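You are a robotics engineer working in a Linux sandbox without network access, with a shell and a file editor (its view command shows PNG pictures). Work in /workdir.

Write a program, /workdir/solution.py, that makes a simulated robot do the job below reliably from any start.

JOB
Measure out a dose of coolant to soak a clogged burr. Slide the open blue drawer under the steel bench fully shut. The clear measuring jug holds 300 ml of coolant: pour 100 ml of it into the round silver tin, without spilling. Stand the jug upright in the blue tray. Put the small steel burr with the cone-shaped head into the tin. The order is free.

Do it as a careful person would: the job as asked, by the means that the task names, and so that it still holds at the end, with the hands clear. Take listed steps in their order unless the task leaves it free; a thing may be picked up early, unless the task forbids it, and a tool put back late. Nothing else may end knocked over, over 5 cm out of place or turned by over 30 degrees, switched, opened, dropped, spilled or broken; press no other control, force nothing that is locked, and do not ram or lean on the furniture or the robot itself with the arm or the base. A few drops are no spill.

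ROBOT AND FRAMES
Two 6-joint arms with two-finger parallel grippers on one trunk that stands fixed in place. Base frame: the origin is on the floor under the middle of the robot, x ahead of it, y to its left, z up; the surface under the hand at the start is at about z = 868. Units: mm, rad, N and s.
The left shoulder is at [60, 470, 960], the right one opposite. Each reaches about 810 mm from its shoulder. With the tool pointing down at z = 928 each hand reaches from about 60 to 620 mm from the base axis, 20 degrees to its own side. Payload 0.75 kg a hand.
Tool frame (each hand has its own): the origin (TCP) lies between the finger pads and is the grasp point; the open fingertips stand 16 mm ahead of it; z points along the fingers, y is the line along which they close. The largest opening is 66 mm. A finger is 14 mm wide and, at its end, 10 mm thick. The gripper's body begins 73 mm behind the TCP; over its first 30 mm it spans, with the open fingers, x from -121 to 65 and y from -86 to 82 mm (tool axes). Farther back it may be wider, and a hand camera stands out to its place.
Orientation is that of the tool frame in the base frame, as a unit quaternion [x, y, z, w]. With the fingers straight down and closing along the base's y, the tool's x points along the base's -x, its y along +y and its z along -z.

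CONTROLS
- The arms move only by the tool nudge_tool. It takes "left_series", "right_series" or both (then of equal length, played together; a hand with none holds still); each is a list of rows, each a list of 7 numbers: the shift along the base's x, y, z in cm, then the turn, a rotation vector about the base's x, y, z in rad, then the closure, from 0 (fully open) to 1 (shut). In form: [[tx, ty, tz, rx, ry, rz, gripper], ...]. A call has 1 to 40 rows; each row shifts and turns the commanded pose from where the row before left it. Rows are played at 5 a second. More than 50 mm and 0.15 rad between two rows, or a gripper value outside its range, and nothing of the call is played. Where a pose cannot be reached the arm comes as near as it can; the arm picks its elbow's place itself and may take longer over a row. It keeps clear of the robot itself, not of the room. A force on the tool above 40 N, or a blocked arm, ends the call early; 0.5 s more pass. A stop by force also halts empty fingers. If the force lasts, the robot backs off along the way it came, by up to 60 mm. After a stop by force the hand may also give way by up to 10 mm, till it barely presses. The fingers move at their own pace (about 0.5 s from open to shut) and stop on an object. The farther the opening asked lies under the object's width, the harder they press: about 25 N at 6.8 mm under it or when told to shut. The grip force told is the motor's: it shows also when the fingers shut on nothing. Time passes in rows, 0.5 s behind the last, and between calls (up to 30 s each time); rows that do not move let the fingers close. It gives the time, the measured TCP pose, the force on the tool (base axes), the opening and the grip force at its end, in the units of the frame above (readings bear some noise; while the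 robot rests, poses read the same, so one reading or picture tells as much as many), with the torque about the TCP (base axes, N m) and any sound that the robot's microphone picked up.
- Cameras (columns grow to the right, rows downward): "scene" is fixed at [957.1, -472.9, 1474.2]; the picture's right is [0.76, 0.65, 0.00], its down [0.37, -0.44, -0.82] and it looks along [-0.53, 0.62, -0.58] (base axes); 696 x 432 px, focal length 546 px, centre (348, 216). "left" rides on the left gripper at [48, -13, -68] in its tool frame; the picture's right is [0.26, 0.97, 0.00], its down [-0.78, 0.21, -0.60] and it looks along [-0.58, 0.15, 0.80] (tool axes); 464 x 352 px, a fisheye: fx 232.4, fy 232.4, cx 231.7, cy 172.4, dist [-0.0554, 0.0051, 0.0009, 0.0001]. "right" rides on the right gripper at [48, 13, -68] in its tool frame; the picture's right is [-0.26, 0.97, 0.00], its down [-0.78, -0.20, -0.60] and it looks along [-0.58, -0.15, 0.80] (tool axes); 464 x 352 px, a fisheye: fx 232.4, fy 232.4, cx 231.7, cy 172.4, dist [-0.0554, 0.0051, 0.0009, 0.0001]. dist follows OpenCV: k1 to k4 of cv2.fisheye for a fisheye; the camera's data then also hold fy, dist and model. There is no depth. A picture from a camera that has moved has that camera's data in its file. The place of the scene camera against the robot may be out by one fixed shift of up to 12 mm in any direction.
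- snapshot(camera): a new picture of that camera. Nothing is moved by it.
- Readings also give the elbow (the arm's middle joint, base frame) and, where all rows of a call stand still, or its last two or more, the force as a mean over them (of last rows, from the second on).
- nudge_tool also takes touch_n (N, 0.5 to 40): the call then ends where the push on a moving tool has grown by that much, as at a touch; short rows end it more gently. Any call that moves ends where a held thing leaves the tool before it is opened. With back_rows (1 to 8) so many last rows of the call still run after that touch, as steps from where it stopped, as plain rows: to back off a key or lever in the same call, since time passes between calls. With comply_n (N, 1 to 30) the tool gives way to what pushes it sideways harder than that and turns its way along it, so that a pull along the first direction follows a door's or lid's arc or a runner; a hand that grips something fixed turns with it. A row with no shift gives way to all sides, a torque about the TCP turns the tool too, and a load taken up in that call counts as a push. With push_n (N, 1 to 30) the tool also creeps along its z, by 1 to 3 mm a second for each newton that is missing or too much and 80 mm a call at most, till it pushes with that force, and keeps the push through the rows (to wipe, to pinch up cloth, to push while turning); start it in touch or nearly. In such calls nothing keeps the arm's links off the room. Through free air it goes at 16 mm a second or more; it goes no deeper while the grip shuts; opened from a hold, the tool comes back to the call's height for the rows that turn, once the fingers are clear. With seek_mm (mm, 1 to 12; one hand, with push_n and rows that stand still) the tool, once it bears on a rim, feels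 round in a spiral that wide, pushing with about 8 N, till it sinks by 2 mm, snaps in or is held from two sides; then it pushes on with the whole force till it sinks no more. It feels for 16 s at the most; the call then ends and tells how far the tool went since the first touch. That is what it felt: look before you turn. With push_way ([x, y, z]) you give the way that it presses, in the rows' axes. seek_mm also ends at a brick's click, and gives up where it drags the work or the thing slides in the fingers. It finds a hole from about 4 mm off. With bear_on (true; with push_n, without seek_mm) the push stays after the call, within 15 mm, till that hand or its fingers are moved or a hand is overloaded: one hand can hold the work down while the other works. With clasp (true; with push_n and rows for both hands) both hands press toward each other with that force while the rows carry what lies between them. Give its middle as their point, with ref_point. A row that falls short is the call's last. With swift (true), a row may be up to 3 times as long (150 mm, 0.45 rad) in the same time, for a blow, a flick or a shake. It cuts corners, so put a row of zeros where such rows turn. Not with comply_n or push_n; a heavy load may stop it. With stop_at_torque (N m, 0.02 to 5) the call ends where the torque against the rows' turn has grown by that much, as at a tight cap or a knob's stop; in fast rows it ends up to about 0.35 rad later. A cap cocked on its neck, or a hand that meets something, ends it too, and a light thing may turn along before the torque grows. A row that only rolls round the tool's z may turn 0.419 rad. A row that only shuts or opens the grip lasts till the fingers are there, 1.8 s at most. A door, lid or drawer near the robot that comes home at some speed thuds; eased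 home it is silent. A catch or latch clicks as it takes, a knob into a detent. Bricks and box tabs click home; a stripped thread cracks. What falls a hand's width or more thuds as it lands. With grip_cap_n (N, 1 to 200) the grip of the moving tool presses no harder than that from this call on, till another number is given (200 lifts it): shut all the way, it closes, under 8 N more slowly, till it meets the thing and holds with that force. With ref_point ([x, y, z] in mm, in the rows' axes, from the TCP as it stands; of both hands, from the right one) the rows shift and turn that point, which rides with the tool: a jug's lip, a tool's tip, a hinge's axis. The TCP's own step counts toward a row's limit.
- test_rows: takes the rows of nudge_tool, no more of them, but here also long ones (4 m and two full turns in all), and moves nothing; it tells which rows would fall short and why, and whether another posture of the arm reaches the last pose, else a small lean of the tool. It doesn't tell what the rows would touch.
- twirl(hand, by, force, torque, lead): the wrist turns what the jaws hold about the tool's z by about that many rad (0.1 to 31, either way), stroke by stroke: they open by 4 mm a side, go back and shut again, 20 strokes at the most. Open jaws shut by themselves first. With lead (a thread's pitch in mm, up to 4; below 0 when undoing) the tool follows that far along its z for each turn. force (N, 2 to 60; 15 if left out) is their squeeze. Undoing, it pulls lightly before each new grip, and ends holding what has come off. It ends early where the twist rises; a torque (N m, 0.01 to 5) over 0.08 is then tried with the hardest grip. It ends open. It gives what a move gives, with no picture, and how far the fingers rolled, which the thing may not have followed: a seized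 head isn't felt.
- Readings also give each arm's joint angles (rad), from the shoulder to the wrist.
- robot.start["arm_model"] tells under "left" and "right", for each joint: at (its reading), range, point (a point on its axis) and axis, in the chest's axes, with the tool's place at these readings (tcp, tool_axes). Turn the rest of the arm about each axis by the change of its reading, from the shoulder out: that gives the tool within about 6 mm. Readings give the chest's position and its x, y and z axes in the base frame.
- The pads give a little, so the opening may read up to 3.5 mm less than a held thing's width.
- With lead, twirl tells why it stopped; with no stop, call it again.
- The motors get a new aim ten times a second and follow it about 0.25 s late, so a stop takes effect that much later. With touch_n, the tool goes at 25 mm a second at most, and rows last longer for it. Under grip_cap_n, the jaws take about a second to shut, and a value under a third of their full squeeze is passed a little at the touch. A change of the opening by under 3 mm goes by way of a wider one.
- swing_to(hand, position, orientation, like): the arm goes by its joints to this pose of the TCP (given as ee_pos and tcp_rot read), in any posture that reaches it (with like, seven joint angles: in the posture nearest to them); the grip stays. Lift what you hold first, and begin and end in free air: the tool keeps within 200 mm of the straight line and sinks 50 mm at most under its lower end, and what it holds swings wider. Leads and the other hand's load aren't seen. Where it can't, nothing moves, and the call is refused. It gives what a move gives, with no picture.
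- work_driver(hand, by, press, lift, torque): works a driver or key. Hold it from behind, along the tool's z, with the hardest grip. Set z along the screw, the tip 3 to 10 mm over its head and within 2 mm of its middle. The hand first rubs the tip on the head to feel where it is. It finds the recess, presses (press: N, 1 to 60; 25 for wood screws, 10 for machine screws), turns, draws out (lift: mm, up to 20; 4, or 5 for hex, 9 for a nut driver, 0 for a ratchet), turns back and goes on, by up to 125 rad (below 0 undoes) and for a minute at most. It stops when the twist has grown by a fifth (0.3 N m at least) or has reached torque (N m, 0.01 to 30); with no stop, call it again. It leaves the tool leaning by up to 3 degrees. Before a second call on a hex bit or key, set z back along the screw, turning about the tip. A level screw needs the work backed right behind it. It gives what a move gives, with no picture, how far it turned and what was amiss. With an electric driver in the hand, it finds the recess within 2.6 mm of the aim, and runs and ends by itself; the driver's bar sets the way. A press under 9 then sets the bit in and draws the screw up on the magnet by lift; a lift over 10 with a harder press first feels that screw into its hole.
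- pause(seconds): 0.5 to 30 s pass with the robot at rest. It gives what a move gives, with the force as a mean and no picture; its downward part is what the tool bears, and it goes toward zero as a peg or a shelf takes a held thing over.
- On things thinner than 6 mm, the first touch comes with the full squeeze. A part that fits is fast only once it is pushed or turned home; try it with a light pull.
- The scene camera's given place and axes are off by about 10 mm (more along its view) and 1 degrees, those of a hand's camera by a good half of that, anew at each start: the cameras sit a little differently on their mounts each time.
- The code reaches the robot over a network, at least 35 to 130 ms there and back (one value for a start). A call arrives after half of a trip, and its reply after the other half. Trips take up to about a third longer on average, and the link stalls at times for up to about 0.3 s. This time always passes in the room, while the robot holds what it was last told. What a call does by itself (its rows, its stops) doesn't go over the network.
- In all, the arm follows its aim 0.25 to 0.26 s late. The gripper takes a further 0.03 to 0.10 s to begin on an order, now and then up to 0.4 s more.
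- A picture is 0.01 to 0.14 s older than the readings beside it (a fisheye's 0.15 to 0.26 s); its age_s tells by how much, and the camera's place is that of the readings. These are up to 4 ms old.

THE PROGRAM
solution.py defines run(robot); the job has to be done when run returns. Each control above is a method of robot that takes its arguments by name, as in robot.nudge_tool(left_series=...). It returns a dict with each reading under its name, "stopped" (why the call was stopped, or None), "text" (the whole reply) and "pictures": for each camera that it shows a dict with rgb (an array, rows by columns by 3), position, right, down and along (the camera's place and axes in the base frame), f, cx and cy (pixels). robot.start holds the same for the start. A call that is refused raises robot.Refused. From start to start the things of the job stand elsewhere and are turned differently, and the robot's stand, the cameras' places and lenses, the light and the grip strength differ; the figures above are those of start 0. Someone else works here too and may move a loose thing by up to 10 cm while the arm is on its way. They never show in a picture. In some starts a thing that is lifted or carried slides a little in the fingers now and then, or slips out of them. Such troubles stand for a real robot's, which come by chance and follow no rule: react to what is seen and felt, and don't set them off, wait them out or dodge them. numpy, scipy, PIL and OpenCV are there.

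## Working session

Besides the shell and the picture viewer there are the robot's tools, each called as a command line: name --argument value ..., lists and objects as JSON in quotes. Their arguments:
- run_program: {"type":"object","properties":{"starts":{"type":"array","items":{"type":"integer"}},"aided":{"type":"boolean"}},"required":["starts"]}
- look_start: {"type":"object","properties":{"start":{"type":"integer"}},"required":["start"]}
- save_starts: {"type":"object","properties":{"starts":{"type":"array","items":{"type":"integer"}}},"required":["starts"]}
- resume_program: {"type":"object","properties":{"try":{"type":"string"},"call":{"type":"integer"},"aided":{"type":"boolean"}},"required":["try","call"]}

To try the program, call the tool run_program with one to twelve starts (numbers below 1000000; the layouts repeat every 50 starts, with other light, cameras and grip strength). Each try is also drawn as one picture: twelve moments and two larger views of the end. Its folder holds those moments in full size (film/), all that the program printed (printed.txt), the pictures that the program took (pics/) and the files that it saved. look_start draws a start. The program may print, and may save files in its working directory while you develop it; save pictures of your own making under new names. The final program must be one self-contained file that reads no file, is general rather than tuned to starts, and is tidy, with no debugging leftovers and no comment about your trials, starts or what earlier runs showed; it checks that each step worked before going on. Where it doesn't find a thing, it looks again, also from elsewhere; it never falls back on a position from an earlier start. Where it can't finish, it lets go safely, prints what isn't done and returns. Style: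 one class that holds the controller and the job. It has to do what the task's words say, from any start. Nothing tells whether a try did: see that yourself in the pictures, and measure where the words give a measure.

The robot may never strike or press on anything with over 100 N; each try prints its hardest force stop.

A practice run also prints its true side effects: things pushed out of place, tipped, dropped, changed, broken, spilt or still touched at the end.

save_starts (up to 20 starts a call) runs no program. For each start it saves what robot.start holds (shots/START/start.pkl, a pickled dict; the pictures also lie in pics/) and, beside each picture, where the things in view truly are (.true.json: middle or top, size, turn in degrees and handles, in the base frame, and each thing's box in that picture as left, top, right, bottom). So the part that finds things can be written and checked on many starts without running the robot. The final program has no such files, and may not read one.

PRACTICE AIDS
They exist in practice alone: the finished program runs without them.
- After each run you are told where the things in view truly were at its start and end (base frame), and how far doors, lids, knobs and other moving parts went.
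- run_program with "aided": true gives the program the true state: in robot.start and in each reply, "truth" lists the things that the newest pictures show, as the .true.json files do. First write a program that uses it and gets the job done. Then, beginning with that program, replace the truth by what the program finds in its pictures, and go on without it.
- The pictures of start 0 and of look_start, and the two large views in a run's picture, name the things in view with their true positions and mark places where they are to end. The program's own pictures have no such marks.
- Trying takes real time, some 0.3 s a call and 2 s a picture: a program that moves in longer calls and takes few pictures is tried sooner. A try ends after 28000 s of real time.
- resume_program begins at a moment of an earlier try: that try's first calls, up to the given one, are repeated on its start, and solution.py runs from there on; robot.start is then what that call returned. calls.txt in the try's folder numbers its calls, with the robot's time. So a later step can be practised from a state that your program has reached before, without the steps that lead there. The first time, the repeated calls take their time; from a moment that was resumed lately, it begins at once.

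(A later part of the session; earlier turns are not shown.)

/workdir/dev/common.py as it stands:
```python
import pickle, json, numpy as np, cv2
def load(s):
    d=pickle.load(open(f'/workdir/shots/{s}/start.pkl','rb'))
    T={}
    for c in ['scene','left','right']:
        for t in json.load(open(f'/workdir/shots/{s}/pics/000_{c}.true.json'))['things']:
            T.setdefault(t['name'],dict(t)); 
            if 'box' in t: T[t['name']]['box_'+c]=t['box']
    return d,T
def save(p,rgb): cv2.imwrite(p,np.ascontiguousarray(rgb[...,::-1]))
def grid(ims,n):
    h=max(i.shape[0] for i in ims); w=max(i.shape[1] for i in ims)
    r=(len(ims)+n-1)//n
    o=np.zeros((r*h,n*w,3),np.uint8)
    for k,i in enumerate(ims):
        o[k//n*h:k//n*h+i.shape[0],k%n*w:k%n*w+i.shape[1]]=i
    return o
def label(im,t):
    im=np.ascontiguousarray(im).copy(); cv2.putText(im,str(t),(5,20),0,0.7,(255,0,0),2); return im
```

View /workdir/dev/a.png

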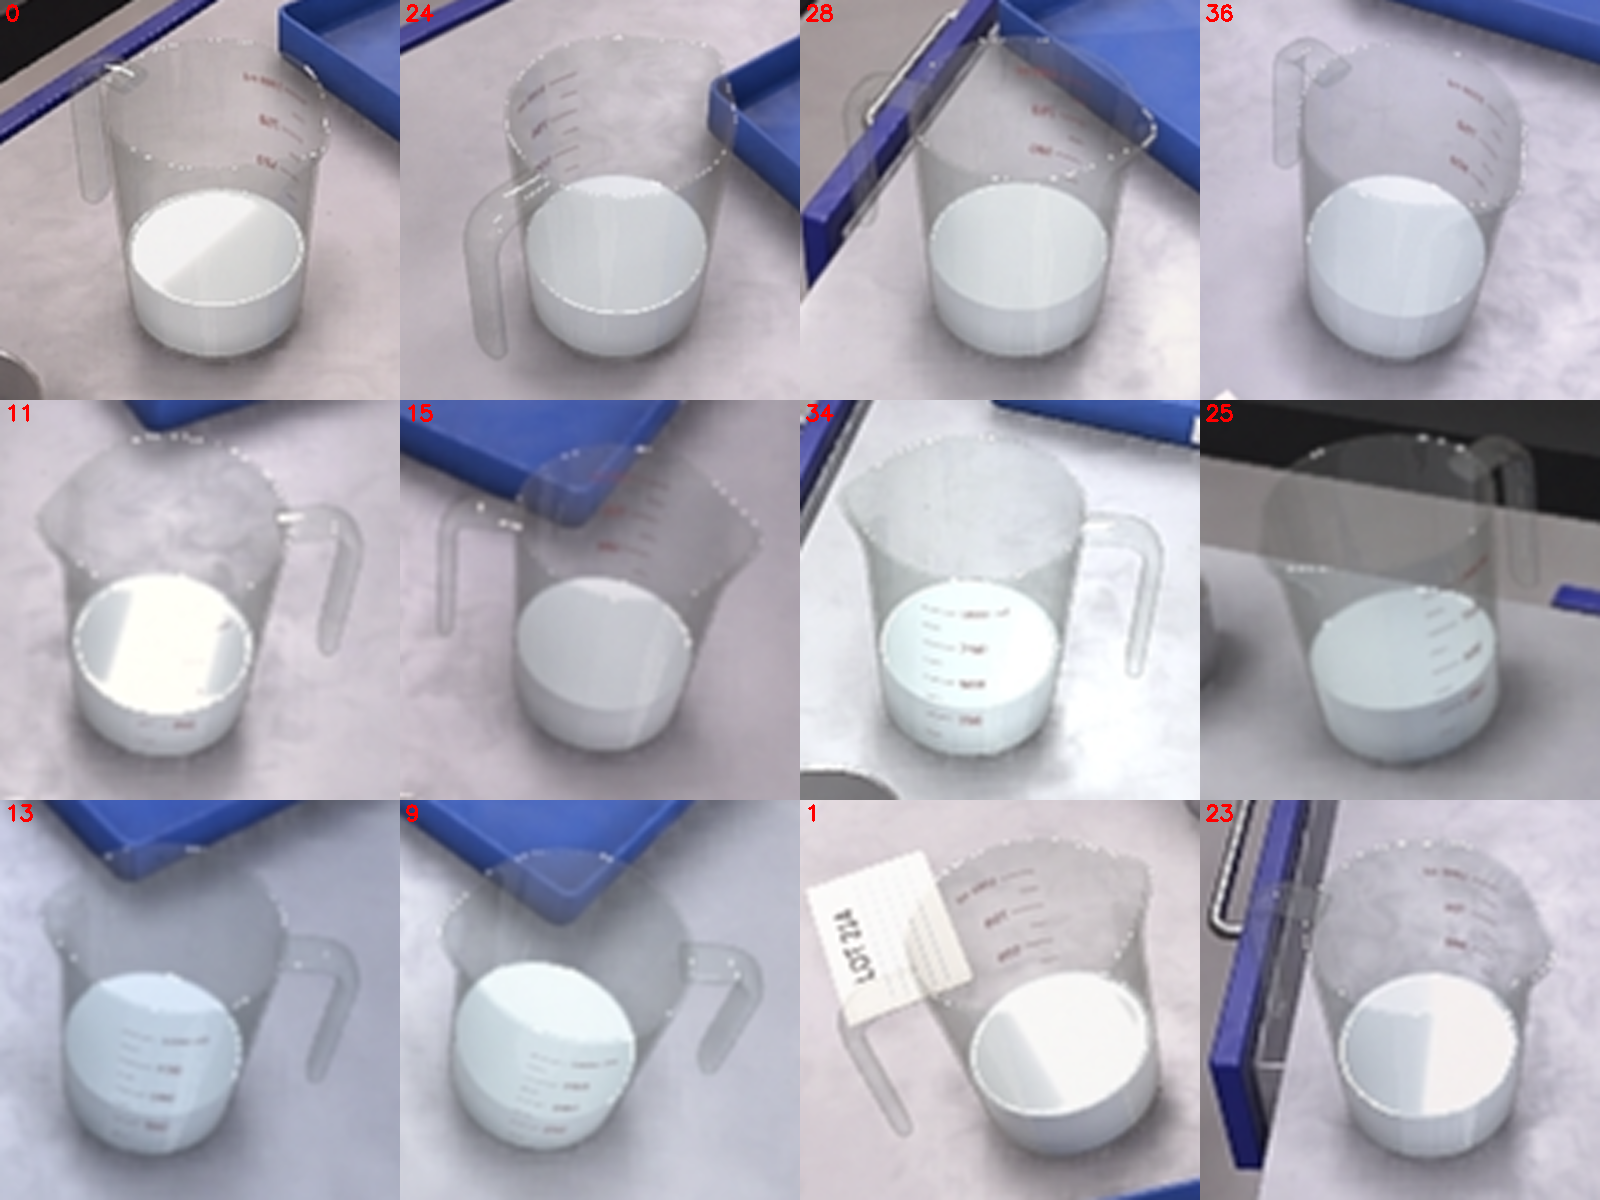

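```bash
cd /workdir; cat > dev/kin.py <<'E'
import numpy as np
from scipy.spatial.transform import Rotation as Rot
def zero_model(m):
    """axes/points at zero joint readings"""
    idx=[0,1,3,4,5,6]
    ax=[np.array(m['axis'][i],float) for i in idx]; pt=[np.array(m['point'][i],float) for i in idx]; at=[m['at'][i] for i in idx]
    tcp=np.array(m['tcp'],float); R=np.array(m['tool_axes'],float).T
    for j in range(6):
        Q=Rot.from_rotvec(-at[j]*ax[j]/np.linalg.norm(ax[j])).as_matrix()
        for k in range(j+1,6):
            ax[k]=Q@ax[k]; pt[k]=pt[j]+Q@(pt[k]-pt[j])
        tcp=pt[j]+Q@(tcp-pt[j]); R=Q@R
    return ax,pt,tcp,R
E
python3 - <<'E'
import sys; sys.path.insert(0,'dev')
from common import *
from kin import *
np.set_printoptions(precision=3,suppress=True)
for s in [0,1]:
    d,T=load(s)
    for h in ['left','right']:
        ax,pt,tcp,R=zero_model(d['arm_model'][h])
        print(h,[ (a.round(3).tolist(),p.round(1).tolist()) for a,p in zip(ax,pt)],tcp,R.round(3).tolist())
for s in range(0,40,3):
    d,T=load(s); print(s,d['left_ee_pos'],d['right_ee_pos'],d['pictures']['left']['f'],d['pictures']['left']['cx'],d['pictures']['left']['dist'],d['pictures']['right']['f'],d['pictures']['right']['rgb'].shape,d['pictures']['scene']['rgb'].shape)
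ims=[]
for s in [1,7,17]:
    d,T=load(s)
    for c in ['left','right']: ims.append(label(cv2.resize(d['pictures'][c]['rgb'],None,fx=1.5,fy=1.5,interpolation=cv2.INTER_CUBIC),f'{s} {c}'))
save('dev/a.png',grid(ims,2))
E
```

```text
left [([0.0, 0.0, -1.0], [60.0, 470.0, -48.0]), ([0.0, 1.0, 0.0], [60.0, 470.0, 0.0]), ([0.0, 1.0, -0.0], [119.6, 470.0, 300.0]), ([-0.0, -0.0, -1.0], [119.6, 470.0, 499.9]), ([0.0, 1.0, 0.0], [119.7, 470.0, 600.0]), ([-0.0, 0.0, -1.0], [119.7, 470.0, 704.7])] [119.685 469.989 799.722] [[1.0, 0.001, -0.001], [-0.001, 1.0, -0.0], [0.001, 0.0, 1.0]]
right [([0.0, 0.0, 1.0], [60.0, -470.0, -48.1]), ([-0.0, 1.0, 0.0], [60.0, -470.0, 0.0]), ([-0.0, 1.0, -0.0], [119.6, -470.0, 300.1]), ([0.0, 0.0, 1.0], [119.7, -470.0, 500.0]), ([0.0, 1.0, -0.0], [119.7, -470.0, 600.0]), ([0.0, 0.0, 1.0], [119.7, -469.9, 704.7])] [ 119.616 -469.923  799.707] [[1.0, -0.001, -0.001], [0.001, 1.0, 0.0], [0.001, -0.0, 1.0]]
left [([0.0, 0.0, -1.0], [60.0, 470.0, -48.1]), ([0.0, 1.0, 0.0], [60.0, 470.0, 0.0]), ([0.0, 1.0, -0.0], [119.5, 470.0, 300.0]), ([0.0, -0.0, -1.0], [119.5, 470.0, 500.0]), ([0.0, 1.0, -0.0], [119.5, 470.0, 600.0]), ([-0.0, -0.0, -1.0], [119.5, 470.0, 704.7])] [119.425 470.013 799.693] [[1.0, 0.001, -0.001], [-0.001, 1.0, 0.0], [0.001, -0.0, 1.0]]
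right [([0.0, 0.0, 1.0], [60.0, -470.0, -48.0]), ([0.0, 1.0, 0.0], [60.0, -470.0, 0.0]), ([0.0, 1.0, -0.0], [119.6, -470.0, 300.0]), ([0.0, 0.0, 1.0], [119.6, -470.0, 500.1]), ([0.0, 1.0, -0.0], [119.6, -470.1, 600.0]), ([0.0, -0.0, 1.0], [119.6, -470.0, 704.8])] [ 119.486 -470.     799.828] [[1.0, -0.001, -0.001], [0.001, 1.0, -0.0], [0.001, 0.0, 1.0]]
0 [259.3, 131.2, 1136.4] [280.4, -75.4, 1135.8] 232.4 231.7 [-0.055  0.005  0.001  0.   ] 232.4 (352, 464, 3) (432, 696, 3)
3 [397.1, 469.6, 1134.6] [291.1, -201.6, 1137.9] 232.4 231.7 [-0.055  0.005  0.001  0.   ] 232.4 (352, 464, 3) (432, 696, 3)
6 [304.8, 180.7, 1136.6] [265.4, -117.4, 1136.2] 232.4 231.7 [-0.055  0.005  0.001  0.   ] 232.4 (352, 464, 3) (432, 696, 3)
9 [281.3, 73.8, 1135.7] [260.9, -126.3, 1136.2] 232.4 231.7 [-0.055  0.005  0.001  0.   ] 232.4 (352, 464, 3) (432, 696, 3)
12 [263.3, 123.3, 1136.3] [267.4, -113.0, 1135.9] 232.4 231.7 [-0.055  0.005  0.001  0.   ] 232.4 (352, 464, 3) (432, 696, 3)
15 [279.6, 78.6, 1135.9] [261.8, -123.9, 1136.3] 232.4 231.7 [-0.055  0.005  0.001  0.   ] 232.4 (352, 464, 3) (432, 696, 3)
18 [285.1, 57.8, 1135.5] [300.9, -186.7, 1136.9] 232.4 231.7 [-0.055  0.005  0.001  0.   ] 232.4 (352, 464, 3) (432, 696, 3)
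21 [261.2, 126.7, 1137.0] [274.7, -95.4, 1136.7] 232.4 231.7 [-0.055  0.005  0.001  0.   ] 232.4 (352, 464, 3) (432, 696, 3)
24 [270.0, 105.7, 1136.2] [272.0, -100.6, 1136.1] 232.4 231.7 [-0.055  0.005  0.001  0.   ] 232.4 (352, 464, 3) (432, 696, 3)
27 [397.1, 470.5, 1134.7] [278.3, -219.5, 1137.5] 232.4 231.7 [-0.055  0.005  0.001  0.   ] 232.4 (352, 464, 3) (432, 696, 3)
30 [276.8, 86.5, 1136.3] [268.9, -109.2, 1136.3] 232.4 231.7 [-0.055  0.005  0.001  0.   ] 232.4 (352, 464, 3) (432, 696, 3)
33 [269.6, 107.3, 1136.2] [262.0, -123.8, 1135.8] 232.4 231.7 [-0.055  0.005  0.001  0.   ] 232.4 (352, 464, 3) (432, 696, 3)
36 [281.8, 71.3, 1135.7] [260.7, -126.8, 1136.3] 232.4 231.7 [-0.055  0.005  0.001  0.   ] 232.4 (352, 464, 3) (432, 696, 3)
39 [285.0, 57.8, 1135.9] [308.9, -172.3, 1136.9] 232.4 231.7 [-0.055  0.005  0.001  0.   ] 232.4 (352, 464, 3) (432, 696, 3)
```

View /workdir/dev/a.png

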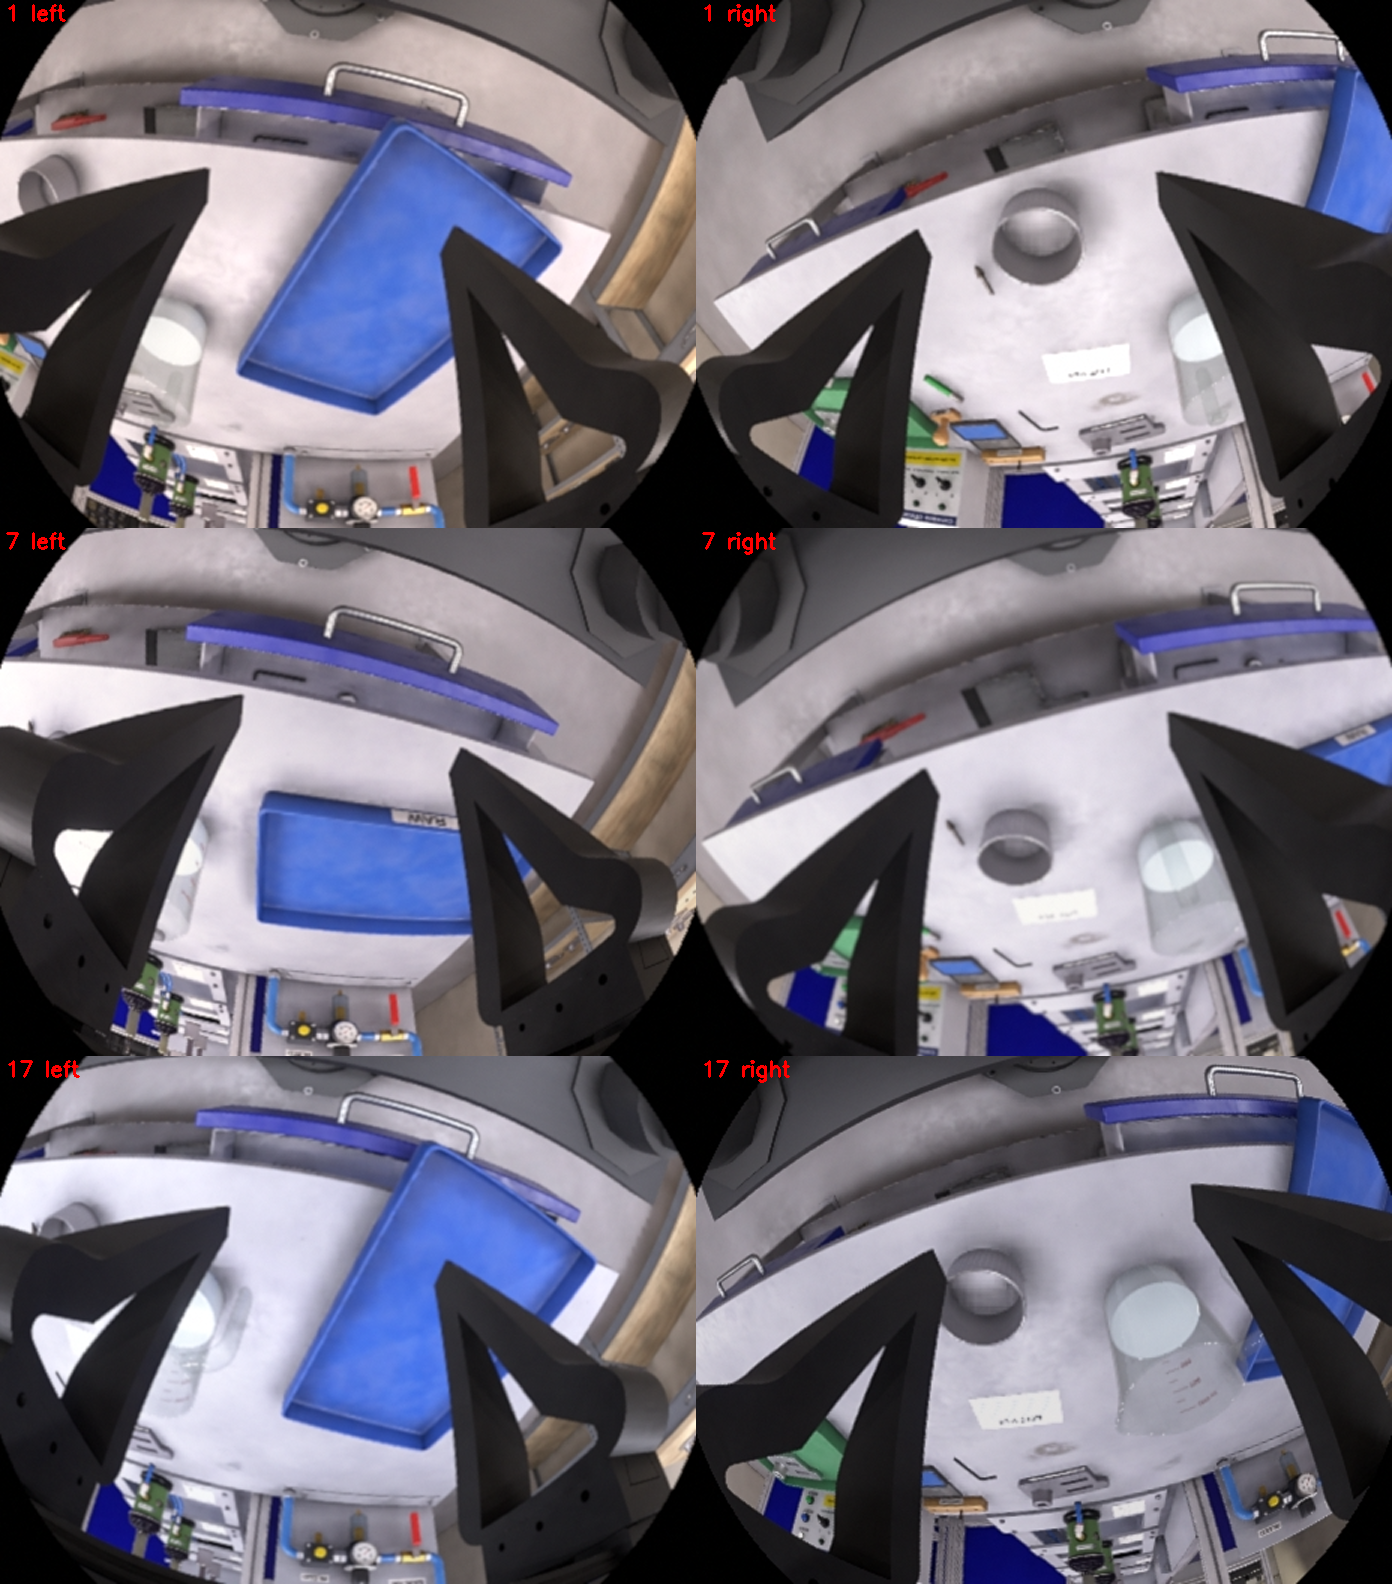

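```bash
cd /workdir; cat >> dev/common.py <<'E'
def proj(p,P):
    P=np.asarray(P,float); R=np.array([p['right'],p['down'],p['along']],float)
    c=(P-np.asarray(p['position']))@R.T
    if p.get('model')=='fisheye':
        r=np.hypot(c[...,0],c[...,1])+1e-9; th=np.arctan2(r,c[...,2]); k=p['dist']
        td=th*(1+k[0]*th**2+k[1]*th**4+k[2]*th**6+k[3]*th**8)
        return np.stack([p['f']*td*c[...,0]/r+p['cx'],p['fy']*td*c[...,1]/r+p['cy']],-1)
    return np.stack([p['f']*c[...,0]/c[...,2]+p['cx'],p['f']*c[...,1]/c[...,2]+p['cy']],-1)
def circ(c,r,z,n=72):
    a=np.linspace(0,2*np.pi,n+1); return np.stack([c[0]+r*np.cos(a),c[1]+r*np.sin(a),np.full(n+1,z)],-1)
def draw(im,uv,s,col=(255,0,0),dots=False):
    q=np.round(((uv+0.5)*s-0.5)*8).astype(np.int32)
    if dots:
        for a in q: cv2.circle(im,(int(a[0]),int(a[1])),8,col,-1,cv2.LINE_AA,3)
    else: cv2.polylines(im,[q],False,col,1,cv2.LINE_AA,3)
def up(im,s): return cv2.resize(im,None,fx=s,fy=s,interpolation=cv2.INTER_CUBIC)
def rect(c,yaw,a,b,z,n=20):
    y=np.radians(yaw); u=np.array([np.cos(y),np.sin(y)]); v=np.array([-u[1],u[0]])
    C=[np.array(c[:2])+i*a*u+j*b*v for i,j in [(1,1),(-1,1),(-1,-1),(1,-1),(1,1)]]
    P=np.concatenate([np.linspace(C[i],C[i+1],n) for i in range(4)])
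    return np.c_[P,np.full(len(P),z)]
def overlay(p,T,s):
    im=up(p['rgb'],s)
    t=T['offcut tin']['centre']; draw(im,proj(p,circ(t,44,930)),s)
    r=T['raw tray']; draw(im,proj(p,rect(r['top'],r['yaw'],200,125,920)),s,(255,255,0))
    j=T['measuring jug']; y=np.radians(j['yaw']); u=np.array([np.cos(y),np.sin(y),0])
    c=np.array(j['centre'])-13*u
    draw(im,proj(p,circ(c,60,1025)),s); draw(im,proj(p,circ(c,48,880)),s)
    h=np.array(j['handles'][0]); draw(im,proj(p,np.array([h-[0,0,40],h+[0,0,50]])),s)
    b=np.array(T['cone burr']['centre']); draw(im,proj(p,np.array([b-[25,0,0],b+[25,0,0]])),s)
    return im
E
python3 - <<'E'
import sys; sys.path.insert(0,'dev')
from common import *
ims=[]
for s in [1,7,17]:
    d,T=load(s)
    for c in ['left','right']: ims.append(label(overlay(d['pictures'][c],T,1.2),f'{s} {c}'))
    ims.append(overlay(d['pictures']['scene'],T,1)[:422,70:627])
save('dev/a.png',grid(ims,3))
E
```

```text
(no output)
```

View /workdir/dev/a.png

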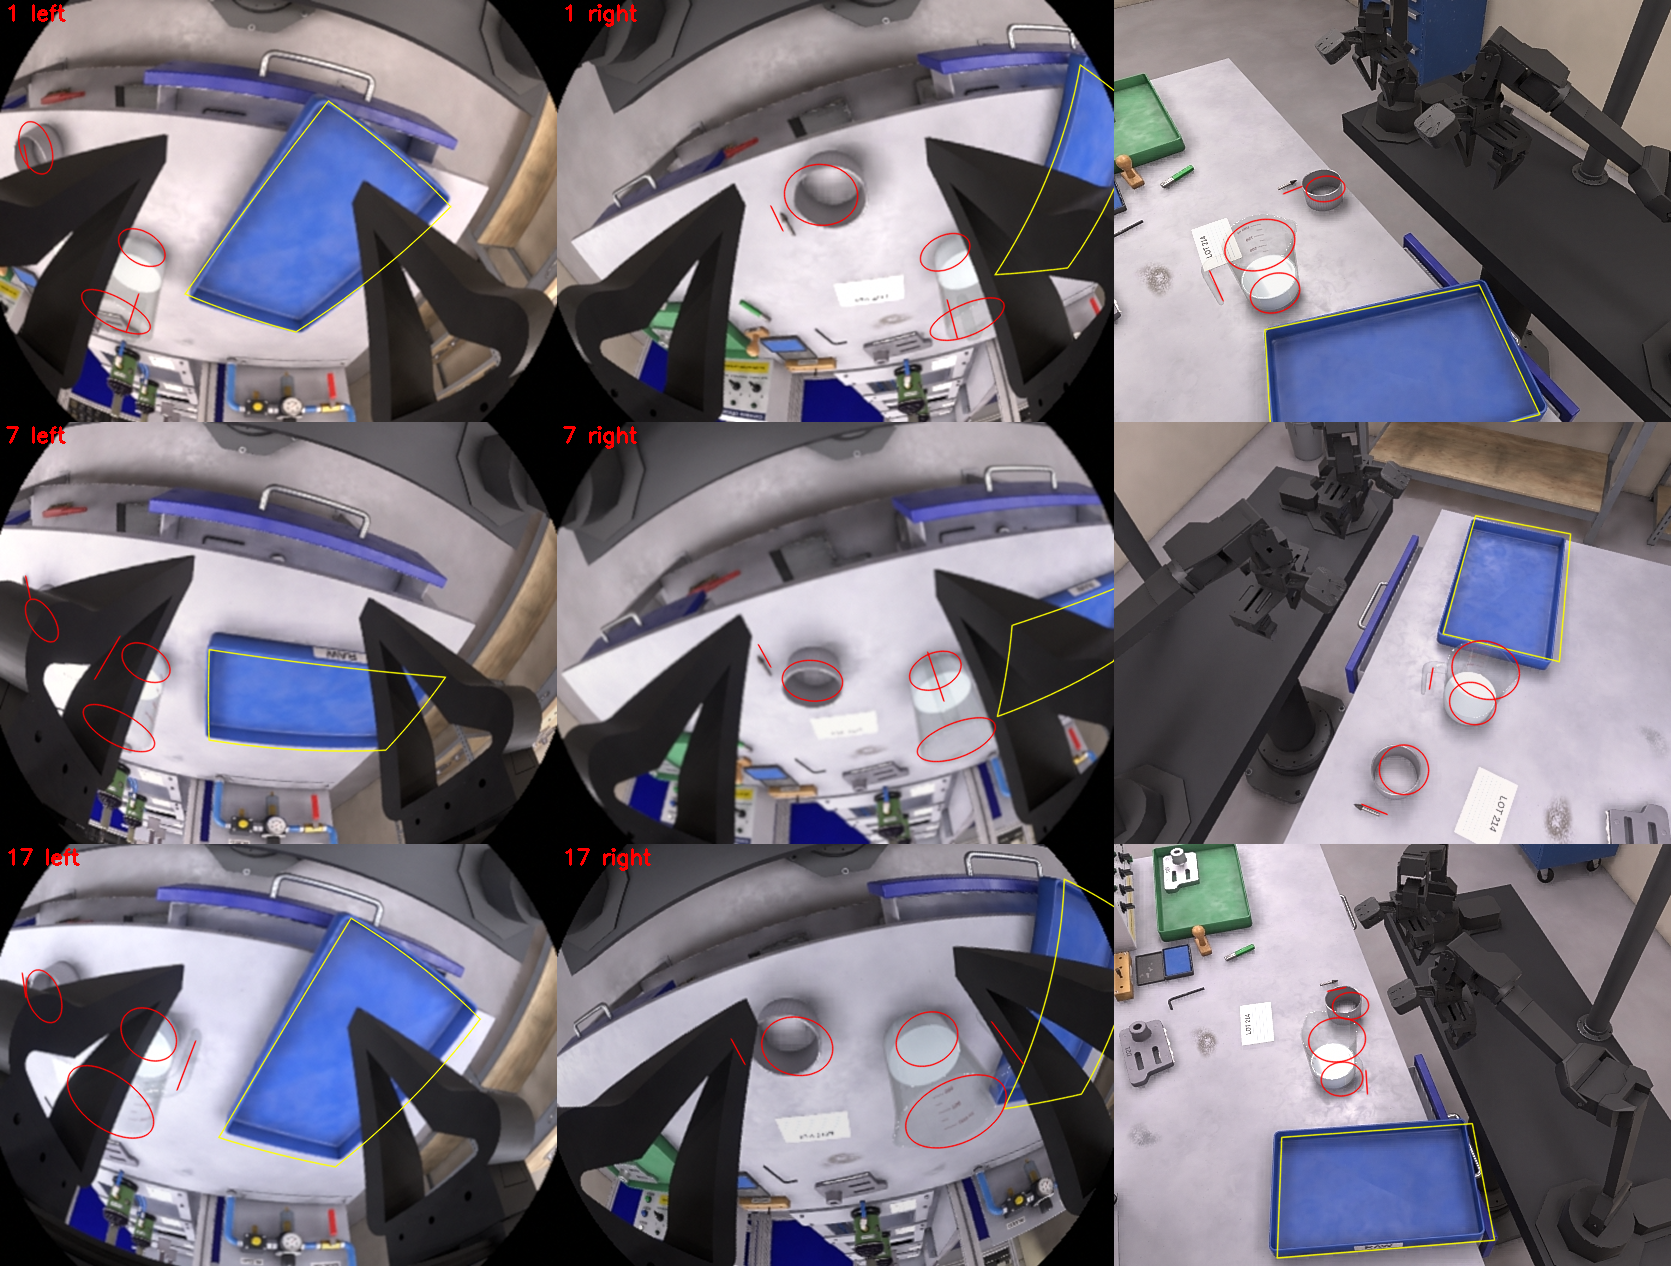

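```bash
cd /workdir; cat > dev/lib0.py <<'E'
import numpy as np, pickle, time
from scipy.spatial.transform import Rotation as Rot
np.set_printoptions(precision=1,suppress=True,linewidth=200)
def rv(v): return Rot.from_rotvec(v).as_matrix()
def logR(R): return Rot.from_matrix(R).as_rotvec()
def rz(a): return rv([0,0,a])
def ry(a): return rv([0,a,0])
def rx(a): return rv([a,0,0])
DOWN=np.diag([-1.,1,-1])
D=np.radians
def tool(az,lean,roll=0):
    """fingers lean from straight down toward azimuth az"""
    return rz(az)@ry(-lean)@DOWN@rz(roll)
SH={'left':np.array([60,470,960.]),'right':np.array([60,-470,960.])}
class Dev:
    def __init__(s,robot):
        s.r=robot; s.last=dict(robot.start); s.log=[]; s.grip={'left':0.,'right':0.}
        s.cmd={h:s.pose(h) for h in ('left','right')}
        s.T={}; s.take(robot.start,'start')
    def take(s,o,tag=''):
        s.last.update(o)
        for t in o.get('truth') or []: s.T[t['name']]=t
        e={k:v for k,v in o.items() if k not in('pictures','text')}; e['tag']=tag
        e['cmd']={h:(c[0].copy(),c[1].copy()) for h,c in s.cmd.items()}
        s.log.append(e); return o
    def pose(s,h): return np.array(s.last[h+'_ee_pos'],float),Rot.from_quat(s.last[h+'_tcp_rot']).as_matrix()
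    def snap(s,c,tag=''):
        o=s.r.snapshot(camera=c); s.take(o,tag); s.log[-1]['pic']=o['pictures'][c]; s.log[-1]['cam']=c
        s.log[-1]['read']={k:v for k,v in s.last.items() if k.startswith(('left_','right_'))}
        return o['pictures'][c]
    def dump(s): pickle.dump(s.log,open('log.pkl','wb'))
    def report(s,h,tag=''):
        p,R=s.pose(h); pc,Rc=s.cmd[h]
        print(f"{tag:10s} t={s.last['time']:.1f} p={p} err={p-pc} rot={np.degrees(logR(R@Rc.T))} F={np.array(s.last[h+'_force'])} T={s.last[h+'_wrist_torque']} w={s.last[h+'_grip_width']} gf={s.last[h+'_gripper_force']} q={np.degrees(s.last[h+'_joint angles'])[[0,1,3,4,5,6]].round(0)} {s.last['stopped'] or ''}")
    def path(s,h,poses,grip=None,hold=0,tag='',**kw):
        if grip is not None: s.grip[h]=grip
        p0,R0=s.cmd[h]; rows=[]
        for p,R in poses:
            rows.append([*((p-p0)/10),*logR(R@R0.T),s.grip[h]]); p0,R0=p,R
        rows+=[[0]*6+[s.grip[h]]]*hold
        for i in range(0,len(rows),40):
            o=s.r.nudge_tool(**{h+'_series':[[float(x) for x in r] for r in rows[i:i+40]]},**kw)
            s.cmd[h]=(p0,R0); s.take(o,tag)
            if o['stopped']: s.cmd[h]=s.pose(h); break
        s.report(h,tag); return o
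    def move(s,h,p=None,R=None,grip=None,step=30,turn=0.12,**kw):
        p0,R0=s.cmd[h]; p=p0 if p is None else np.array(p,float); R=R0 if R is None else R
        w=logR(R@R0.T); n=max(1,int(np.ceil(max(np.linalg.norm(p-p0)/step,np.linalg.norm(w)/turn))))
        return s.path(h,[(p0+(p-p0)*k/n,rv(w*k/n)@R0) for k in range(1,n+1)],grip,**kw)
E
cat > dev/e1.py <<'E'
def run(robot):
    d=Dev(robot); print([m for m in dir(robot) if not m.startswith('_')])
    print(robot.start['truth'])
    t=time.time(); o=d.move('right',tag='null'); print(time.time()-t,o['text'],list(o['pictures']),o.keys())
    d.move('right',tag='null'); d.move('right',tag='null')
    j=d.T['measuring jug']; y=D(j['yaw']); u=np.array([np.cos(y),np.sin(y),0]); c=np.array(j['centre'])-13*u; c[2]=0
    tin=np.array(d.T['offcut tin']['centre']); tin[2]=0
    d.move('left',[300,400,1150],tag='leftaway')
    az=np.arctan2(c[1]+470,c[0]-60); a=np.array([np.cos(az),np.sin(az),0])
    for back,z,lean in [(100,1150,10),(40,1120,0),(0,1100,-10),(150,1060,30),(170,1000,45)]:
        d.move('right',c-a*back+[0,0,z],tool(az,D(lean)),tag='view')
        t=time.time(); d.snap('right'); print(time.time()-t)
        d.move('right',tag='null')
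    d.move('right',[300,-200,1100],DOWN)
    for back,z,lean in [(100,1050,0),(50,1000,0),(0,980,-20)]:
        d.move('right',tin-np.array([back,0,0])+[0,0,z],tool(0,D(lean)),tag='view')
        d.snap('right')
    d.move('right',grip=1,hold=3,tag='shut'); d.snap('right')
    for k in range(6):
        d.move('right',d.cmd['right'][0]+[0,0,1],tag='up1')
    for k in range(8):
        d.move('right',None,ry(D(-0.5))@d.cmd['right'][1],tag='rot.5')
    print(robot.test_rows(right_series=[[40,0,0,0,0,0,0]])['text'])
    d.dump()
E
cat dev/lib0.py dev/e1.py > solution.py
```

```text
(no output)
```

run_program --starts '[7]' --aided true

```text
start 7: the program ran to its end; ended at 34 s after 43 calls; force stops 0; side effects: none; picture: runs/004_start7/film.png
truly, at the start (base frame, mm): left bench drawer middle [441.0, 200.0, 780.0], slid to 60.0 (shut 0.0, open 360.0); measuring jug middle [564.0, -36.0, 952.0], turned -167.0 degrees; offcut tin middle [492.0, -226.0, 905.0], turned -5.0 degrees; raw tray top [584.0, 293.0, 884.0], turned -86.0 degrees; cone burr middle [463.0, -300.0, 885.0], turned -90.0 degrees; hex key middle [390.0, 70.0, 751.0], turned -90.0 degrees; blue parts tray middle [584.0, 293.0, 900.0], turned -86.0 degrees
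truly, at the end (base frame, mm): left bench drawer middle [441.0, 200.0, 780.0], slid to 60.0 (shut 0.0, open 360.0); measuring jug middle [564.0, -36.0, 952.0], turned -167.0 degrees; offcut tin middle [492.0, -226.0, 905.0], turned -5.0 degrees; raw tray top [584.0, 293.0, 884.0], turned -86.0 degrees; cone burr middle [463.0, -300.0, 885.0], turned -90.0 degrees; index card middle [665.0, -220.0, 881.0], turned -96.0 degrees; blue parts tray middle [584.0, 293.0, 900.0], turned -86.0 degrees
truly, parts that move: left bench drawer slides from 0 (shut) to 360 (open) mm: 60 at the start, 60 to 60 on the way, 60 at the end
  1026.6] err=[-190.3  -81.    44.6] rot=[ -4.2 -15.5 -17.8] F=[-8.3 -6.7 -7. ] T=[0.27, -0.34, 0.01] w=0.0 gf=15.3 q=[ 33. -10. 107.   2.  86.  50.] 
up1        t=25.5 p=[ 301.6 -306.8 1027.5] err=[-190.4  -80.8   44.5] rot=[ -4.2 -15.5 -17.8] F=[-8.9 -6.7 -5.8] T=[0.3, -0.29, 0.04] w=0.0 gf=15.2 q=[ 33. -10. 107.   2.  87.  50.] 
up1        t=26.3 p=[ 301.6 -306.7 1029. ] err=[-190.4  -80.7   45. ] rot=[ -4.3 -15.3 -17.6] F=[-7.8 -4.6 -6.6] T=[0.33, -0.34, -0.04] w=0.0 gf=15.2 q=[ 33. -10. 107.   2.  87.  50.] 
up1        t=27.0 p=[ 301.7 -306.7 1029.2] err=[-190.3  -80.7   44.2] rot=[ -4.3 -15.3 -17.6] F=[-7.3 -2.8 -6.5] T=[0.29, -0.31, -0.04] w=0.0 gf=15.3 q=[ 33. -10. 107.   2.  87.  50.] 
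up1        t=27.8 p=[ 301.5 -306.9 1030. ] err=[-190.5  -80.9   44. ] rot=[ -4.4 -15.3 -17.6] F=[-7.8 -4.5 -6.5] T=[0.3, -0.32, 0.03] w=0.0 gf=15.6 q=[ 33. -10. 107.   2.  87.  50.] 
rot.5      t=28.5 p=[ 301.9 -307.3 1030.2] err=[-190.1  -81.3   44.2] rot=[ -4.3 -15.  -17.6] F=[-6.8 -3.9 -5.9] T=[0.11, 0.03, -0.01] w=0.0 gf=15.9 q=[ 33. -10. 107.   2.  87.  50.] 
rot.5      t=29.3 p=[ 302.8 -307.  1030.3] err=[-189.2  -81.    44.3] rot=[ -4.2 -14.9 -17.7] F=[-2.  -1.8 -0.7] T=[-0.19, 0.42, 0.03] w=0.0 gf=15.5 q=[ 33. -10. 107.   2.  87.  51.] 
rot.5      t=30.2 p=[ 303.6 -306.4 1030.3] err=[-188.4  -80.4   44.3] rot=[ -4.4 -14.7 -18.1] F=[2.9 0.2 1.6] T=[-0.17, 0.45, 0.06] w=0.0 gf=15.2 q=[ 33. -10. 107.   1.  87.  51.] 
rot.5      t=31.0 p=[ 304.7 -306.3 1029.4] err=[-187.3  -80.3   43.4] rot=[ -4.2 -14.6 -18.2] F=[8.6 3.9 4.8] T=[-0.17, 0.41, -0.02] w=0.0 gf=15.9 q=[ 33. -10. 107.   1.  86.  51.] 
rot.5      t=31.8 p=[ 304.8 -305.1 1027.9] err=[-187.2  -79.1   41.9] rot=[ -4.3 -14.7 -18. ] F=[11.   6.2  5.8] T=[-0.16, 0.38, -0.01] w=0.0 gf=15.3 q=[ 33. -10. 107.   1.  86.  52.] 
rot.5      t=32.5 p=[ 304.6 -305.3 1026.6] err=[-187.4  -79.3   40.6] rot=[ -4.3 -14.4 -18. ] F=[11.9  6.5  4.6] T=[-0.2, 0.39, 0.05] w=0.0 gf=16.5 q=[ 34. -10. 107.   1.  85.  52.] 
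rot.5      t=33.3 p=[ 305.1 -305.  1027. ] err=[-186.9  -79.    41. ] rot=[ -4.  -14.3 -18.1] F=[11.1  7.5  4.2] T=[-0.16, 0.38, -0.04] w=0.0 gf=15.9 q=[ 34. -10. 107.   0.  85.  52.] 
rot.5      t=34.0 p=[ 305.4 -305.  1026.8] err=[-186.6  -79.    40.8] rot=[ -4.1 -14.2 -18.1] F=[11.4  6.9  4.1] T=[-0.19, 0.39, 0.0] w=0.0 gf=15.7 q=[ 34. -10. 108.   0.  85.  52.] 
right hand would fall short: row 1 (row 1: the arm is stretched; short by 130.0 mm and 0.0 rad; no clear posture reaches the last pose from here)
```

```bash
cd /workdir/runs/004_start7; ls . pics film | head -60 | tr '\n' ' '; head -c 6000 printed.txt | cut -c1-900 | tail -n +1 | head -48; head -12 calls.txt | cut -c1-200
```

```text
.: calls.txt film film.png log.pkl pics printed.txt solution.py  film: 00_0s.png 01_7s.png 02_7s.png 03_12s.png 04_18s.png 05_18s.png 06_23s.png 07_23s.png 08_29s.png 09_34s.png 10_34s.png 11_34s.png  pics: 000_left.json 000_left.png 000_right.json 000_right.png 000_scene.json 000_scene.png 007_right.json 007_right.png 010_right.json 010_right.png 013_right.json 013_right.png 017_right.json 017_right.png 020_right.json 020_right.png 025_right.json 025_right.png 027_right.json 027_right.png 029_right.json 029_right.png 032_right.json 032_right.png ['Refused', 'start']
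[{'name': 'left bench drawer', 'centre': [441.0, 200.0, 780.0], 'handles': [[262.0, 200.0, 800.0]], 'moves': 'slides', 'axis': [-1.0, 0.0, 0.0], 'now': 60.0, 'shut_open': [0.0, 360.0]}, {'name': 'measuring jug', 'centre': [564.0, -36.0, 952.0], 'size': [173.0, 120.0, 145.0], 'yaw': -167.0, 'tilt': 0, 'foot_top_z': [880.0, 1025.0], 'handles': [[486.0, -55.0, 960.0]]}, {'name': 'offcut tin', 'centre': [492.0, -226.0, 905.0], 'size': [90.0, 88.0, 50.0], 'yaw': -5.0, 'tilt': 0, 'foot_top_z': [880.0, 930.0]}, {'name': 'raw tray', 'top': [584.0, 293.0, 884.0], 'size': [392.0, 242.0], 'yaw': -86.0}, {'name': 'cone burr', 'centre': [463.0, -300.0, 885.0], 'size': [11.0, 11.0, 50.0], 'yaw': -90.0, 'tilt': 86, 'foot_top_z': [878.0, 892.0]}, {'name': 'hex key', 'centre': [390.0, 70.0, 751.0], 'size': [74.0, 29.0, 4.0], 'yaw': -90.0, 'tilt': 0, 'foot_top_z': [749.0, 753.0], 'handles': [[378.0, 77.0,
null       t=0.8 p=[ 261.2 -127.8 1136.9] err=[ 0.7 -0.5 -0.1] rot=[-0.1 -0.1  0. ] F=[-1.3 -2.7 -0.8] T=[0.04, 0.06, 0.02] w=66.1 gf=0.1 q=[ 60.  11.  61.  -0. 109.  60.] 
1.1061139106750488 time: 0.8
left_ee_pos: [261.4, 125.4, 1136.0]
left_tcp_rot: [0.0, 1.0, 0.004, -0.003]
left_force: [-1.3, 1.3, -1.4]
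left_mean force: [-1.03, 0.6, -1.2]
left_wrist_torque: [-0.1, -0.17, 0.1]
left_grip_width: 66.2
left_gripper_force: 0.3
left_joint angles: [1.042, 0.194, 0.0, 1.063, 0.002, 1.895, 1.04]
left_elbow: [117.4, 371.1, 1240.1]
right_ee_pos: [261.2, -127.8, 1136.9]
right_tcp_rot: [0.0, 1.0, -0.005, -0.001]
right_force: [-1.3, -2.7, -0.8]
right_mean force: [-0.63, -1.97, -1.31]
right_wrist_torque: [0.04, 0.06, 0.02]
right_grip_width: 66.1
right_gripper_force: 0.1
right_joint angles: [1.042, 0.185, 0.0, 1.072, -0.003, 1.895, 1.04]
right_elbow: [117.1, -374.0, 1244.6]
right joints allow a turn about the tool's z of: [1.92, -4.014]
chest position: [-0.0, -0.0, 959.9]
chest axes: [[1.0, 0.0, 0.0], [0.0, 1.0, 0.0], [0.0, 0.0, 1.0]] [] dict_keys(['stopped', 'text', 'time', 'left_ee_pos', 'left_tcp_rot', 'left_force', 'left_mean force', 'left_wrist_torque', 'left_grip_width', 'left_gripper_force', 'left_joint angles', 'left_elbow', 'right_ee_pos', 'right_tcp_rot', 'right_force', 'right_mean force', 'right_wrist_torque', 'right_grip_width', 'right_gripper_force', 'right_joint angles', 'right_elbow', "right joints allow a turn about the tool's z of", 'chest position', 'chest axes', 'truth', 'pictures'])
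null       t=1.6 p=[ 261.1 -127.8 1136.9] err=[ 0.6 -0.5 -0.1] rot=[-0.1 -0.1  0. ] F=[-0.1 -2.2 -0.7] T=[0.08, 0.08, 0.04] w=66.1 gf=0.0 q=[ 60.  11.  61.  -0. 109.  60.] 
null       t=2.3 p=[ 261.1 -127.8 1137. ] err=[ 0.6 -0.5  0. ] rot=[-0.1 -0.1  0. ] F=[ 0.2 -2.3 -1.2] T=[0.06, 0.05, 0.04] w=66.1 gf=0.0 q=[ 60.  11.  61.  -0. 109.  60.] 
leftaway   t=4.9 p=[ 304.7  398.2 1151.3] err=[ 4.7 -1.8  1.3] rot=[-0.6  0.2 -0.1] F=[10.9 -4.1  9.4] T=[-0.09, -0.48, 0.08] w=66.2 gf=0.0 q=[ 16. -17.  90.   0. 107.  16.] 
view       t=6.5 p=[ 388.7 -111.5 1145.4] err=[-111.6  -13.9   -4.6] rot=[ -1.3   4.9 -18.6] F=[-7.8 -7.9 -5.2] T=[0.22, -0.29, -0.08] w=66.1 gf=0.0 q=[ 48.  37.  15.  -1. 122.  26.] 
2.18874192237854
null       t=7.3 p=[ 388.9 -111.3 1145.2] err=[-111.4  -13.7   -4.8] rot=[ -1.2   4.9 -18.5] F=[-7.2 -6.  -3.1] T=[0.25, -0.37, -0.08] w=66.1 gf=0.0 q=[ 48.  38.  15.  -1. 122.  26.] 
view       t=8.1 p=[ 390.5 -110.9 1141.2] err=[-155.6  -52.    21.2] rot=[  3.5  -3.4 -18.6] F=[1.7 2.4 4.9] T=[-0.36, 0.27, -0.12] w=66.1 gf=0.1 q=[ 48.  38.  16.  -1. 122.  25.] 
1.49320387840271
null       t=8.9 p=[ 390.6 -110.9 1141. ] err=[-155.5  -52.    21. ] rot=[  3.5  -3.4 -18.6] F=[1.9 3.  3. ] T=[-0.36, 0.25, -0.06] w=66.1 gf=0.0 q=[ 48.  38.  16.  -1. 122.  25.] 
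view       t=9.6 p=[ 390.6 -110.9 1140.9] err=[-186.1  -77.8   40.9] rot=[  8.6 -12.  -18.6] F=[2.2 2.9 3.7] T=[-0.36, 0.22, -0.09] w=66.1 gf=0.0 q=[ 48.  38.  16.  -1. 122.  25.] 
1.551067590713501
null       t=10.4 p=[ 390.7 -110.9 1140.7] err=[-186.   -77.8   40.7] rot=[  8.6 -12.  -18.6] F=[0.9 2.6 3.3] T=[-0.37, 0.22, -0.08] w=66.1 gf=0.1 q=[ 48.  38.  16.  -1. 122.  25.] 
view       t=12.4 p=[ 275.  -206.8 1100.4] err=[-187.1  -76.9   40.4] rot=[ 17.1  -3.7 -15.2] F=[5.4 8.3 6.2] T=[-0.25, 0.22, -0.07] w=66.1 gf=0.1 q=[ 58. -29. 120. -18.  48.  44.] 
2.07682728767395
null       t=13.3 p=[ 274.  -207.5 1099.7] err=[-188.1  -77.6   39.7] rot=[ 17.2  -3.9 -15. ] F=[6.6 9.  7. ] T=[-0.35, 0.31, -0.14] w=66.1 gf=0.1 q=[ 58. -29. 121. -18.  48.  44.] 
view       t=14.4 p=[ 260.3 -223.6 1042.5] err=[-186.6  -80.8   42.5] rot=[ 20.2  -1.9 -12. ] F=[5.3 9.7 2.3] T=[-0.19, 0.0, -0.27] w=66.1 gf=0.1 q=[ 64. -37. 145. -56.  26.  84.] 
1.5730276107788086
null       t=15.2 p=[ 259.7 -224.1 1041.7] err=[-187.2  -81.3   41.7] rot=[ 20.   -2.3 -11.6] F=[ 5.1 10.6  4. ] T=[-0.27, 0.09, -0.34] w=66.1 gf=0.0 q=[ 64. -37. 145. -57.  26.  85.] 
           t=17.6 p=[ 113.3 -279.5 1145.5] err=[-186.7  -79.5   45.5] rot=[  2.3 -16.3 -17.8] F=[ 1.1 -7.  -9.9] T=[0.34, -0.1, 0.11] w=66.1 gf=0.0 q=[ 91. -30. 103. -17. 107. 104.] 
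view       t=19.0 p=[ 203.4 -304.3 1096.8] err=[-188.6  -78.3   46.8] rot=[  1.3 -15.6 -18.1] F=[2.3 7.4 6.6] T=[-0.35, 0.12, -0.13] w=66.1 gf=0.0 q=[ 62. -31. 113. -14.  92.  79.] 
view       t=20.2 p=[ 250.7 -305.4 1049.7] err=[-191.3  -79.4   49.7] rot=[  2.2 -15.9 -18.2] F=[-0.9  0.1  6.2] T=[-0.35, 0.13, -0.1] w=66.1 gf=0.0 q=[ 51. -27. 120. -13.  78.  71.] 
view       t=21.4 p=[ 300.2 -306.5 1025.1] err=[-191.8  -80.5   45.1] rot=[ -4.4 -15.9 -17.7] F=[-9.1 -6.  -6.2] T=[0.11, -0.34, -0.04] w=66.1 gf=0.0 q=[ 33. -10. 108.   2.  86.  51.] 
shut       t=23.2 p=[ 301.5 -306.9 1025.4] err=[-190.5  -80.9   45.4] rot=[ -4.2 -15.5 -17.8] F=[-4.3 -2.5 -1. ] T=[-0.05, -0.08, -0.01] w=0.0 gf=15.8 q=[ 32. -10. 108.   2.  86.  50.] 
1 0.8 s nudge_tool
2 1.6 s nudge_tool
3 2.3 s nudge_tool
4 4.9 s nudge_tool
5 6.5 s nudge_tool
6 6.5 s snapshot
7 7.3 s nudge_tool
8 8.1 s nudge_tool
9 8.1 s snapshot
10 8.9 s nudge_tool
11 9.6 s nudge_tool
12 9.7 s snapshot
```

```bash
cd /workdir; cat > dev/geo.py <<'E'
import sys; sys.path.insert(0,'dev')
from common import *
from scipy.optimize import least_squares
from scipy.spatial.transform import Rotation as Rot
from scipy.ndimage import map_coordinates, gaussian_filter
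# undistorted virtual view of a region, for reading shapes by eye
def vview(p,target,half,size=600,upv=(0,0,1)):
    pos=np.array(p['position'],float); a=np.array(target)-pos; dist=np.linalg.norm(a); a/=dist
    r=np.cross(a,upv); r/=np.linalg.norm(r); dn=np.cross(a,r); f=size/2/half*dist
    q=dict(position=pos,right=r,down=dn,along=a,f=f,cx=size/2-.5,cy=size/2-.5)
    v,u=np.mgrid[:size,:size]; P=pos+a+((u-q['cx'])/f)[...,None]*r+((v-q['cy'])/f)[...,None]*dn
    uv=proj(p,P).astype(np.float32); q['rgb']=cv2.remap(p['rgb'],uv[...,0],uv[...,1],cv2.INTER_CUBIC)
    return q
def stretch(im,lo=1,hi=99):
    a,b=np.percentile(im,[lo,hi]); return np.clip((im.astype(float)-a)/(b-a)*255,0,255).astype(np.uint8)
E
python3 - <<'E'
import sys; sys.path.insert(0,'dev')
from geo import *
import pickle
ims=[]
for s in [34,24,11]:
    d,T=load(s); p=d['pictures']['scene']; j=T['measuring jug']
    q=vview(p,j['centre'],115,560); ims.append(label(stretch(q['rgb']),s))
L=[e for e in pickle.load(open('runs/004_start7/log.pkl','rb')) if 'pic' in e]
for i in [0,4,7]:
    ims.append(up(L[i]['pic']['rgb'],1.2))
save('dev/a.png',grid(ims,3))
E
```

```text
(no output)
```

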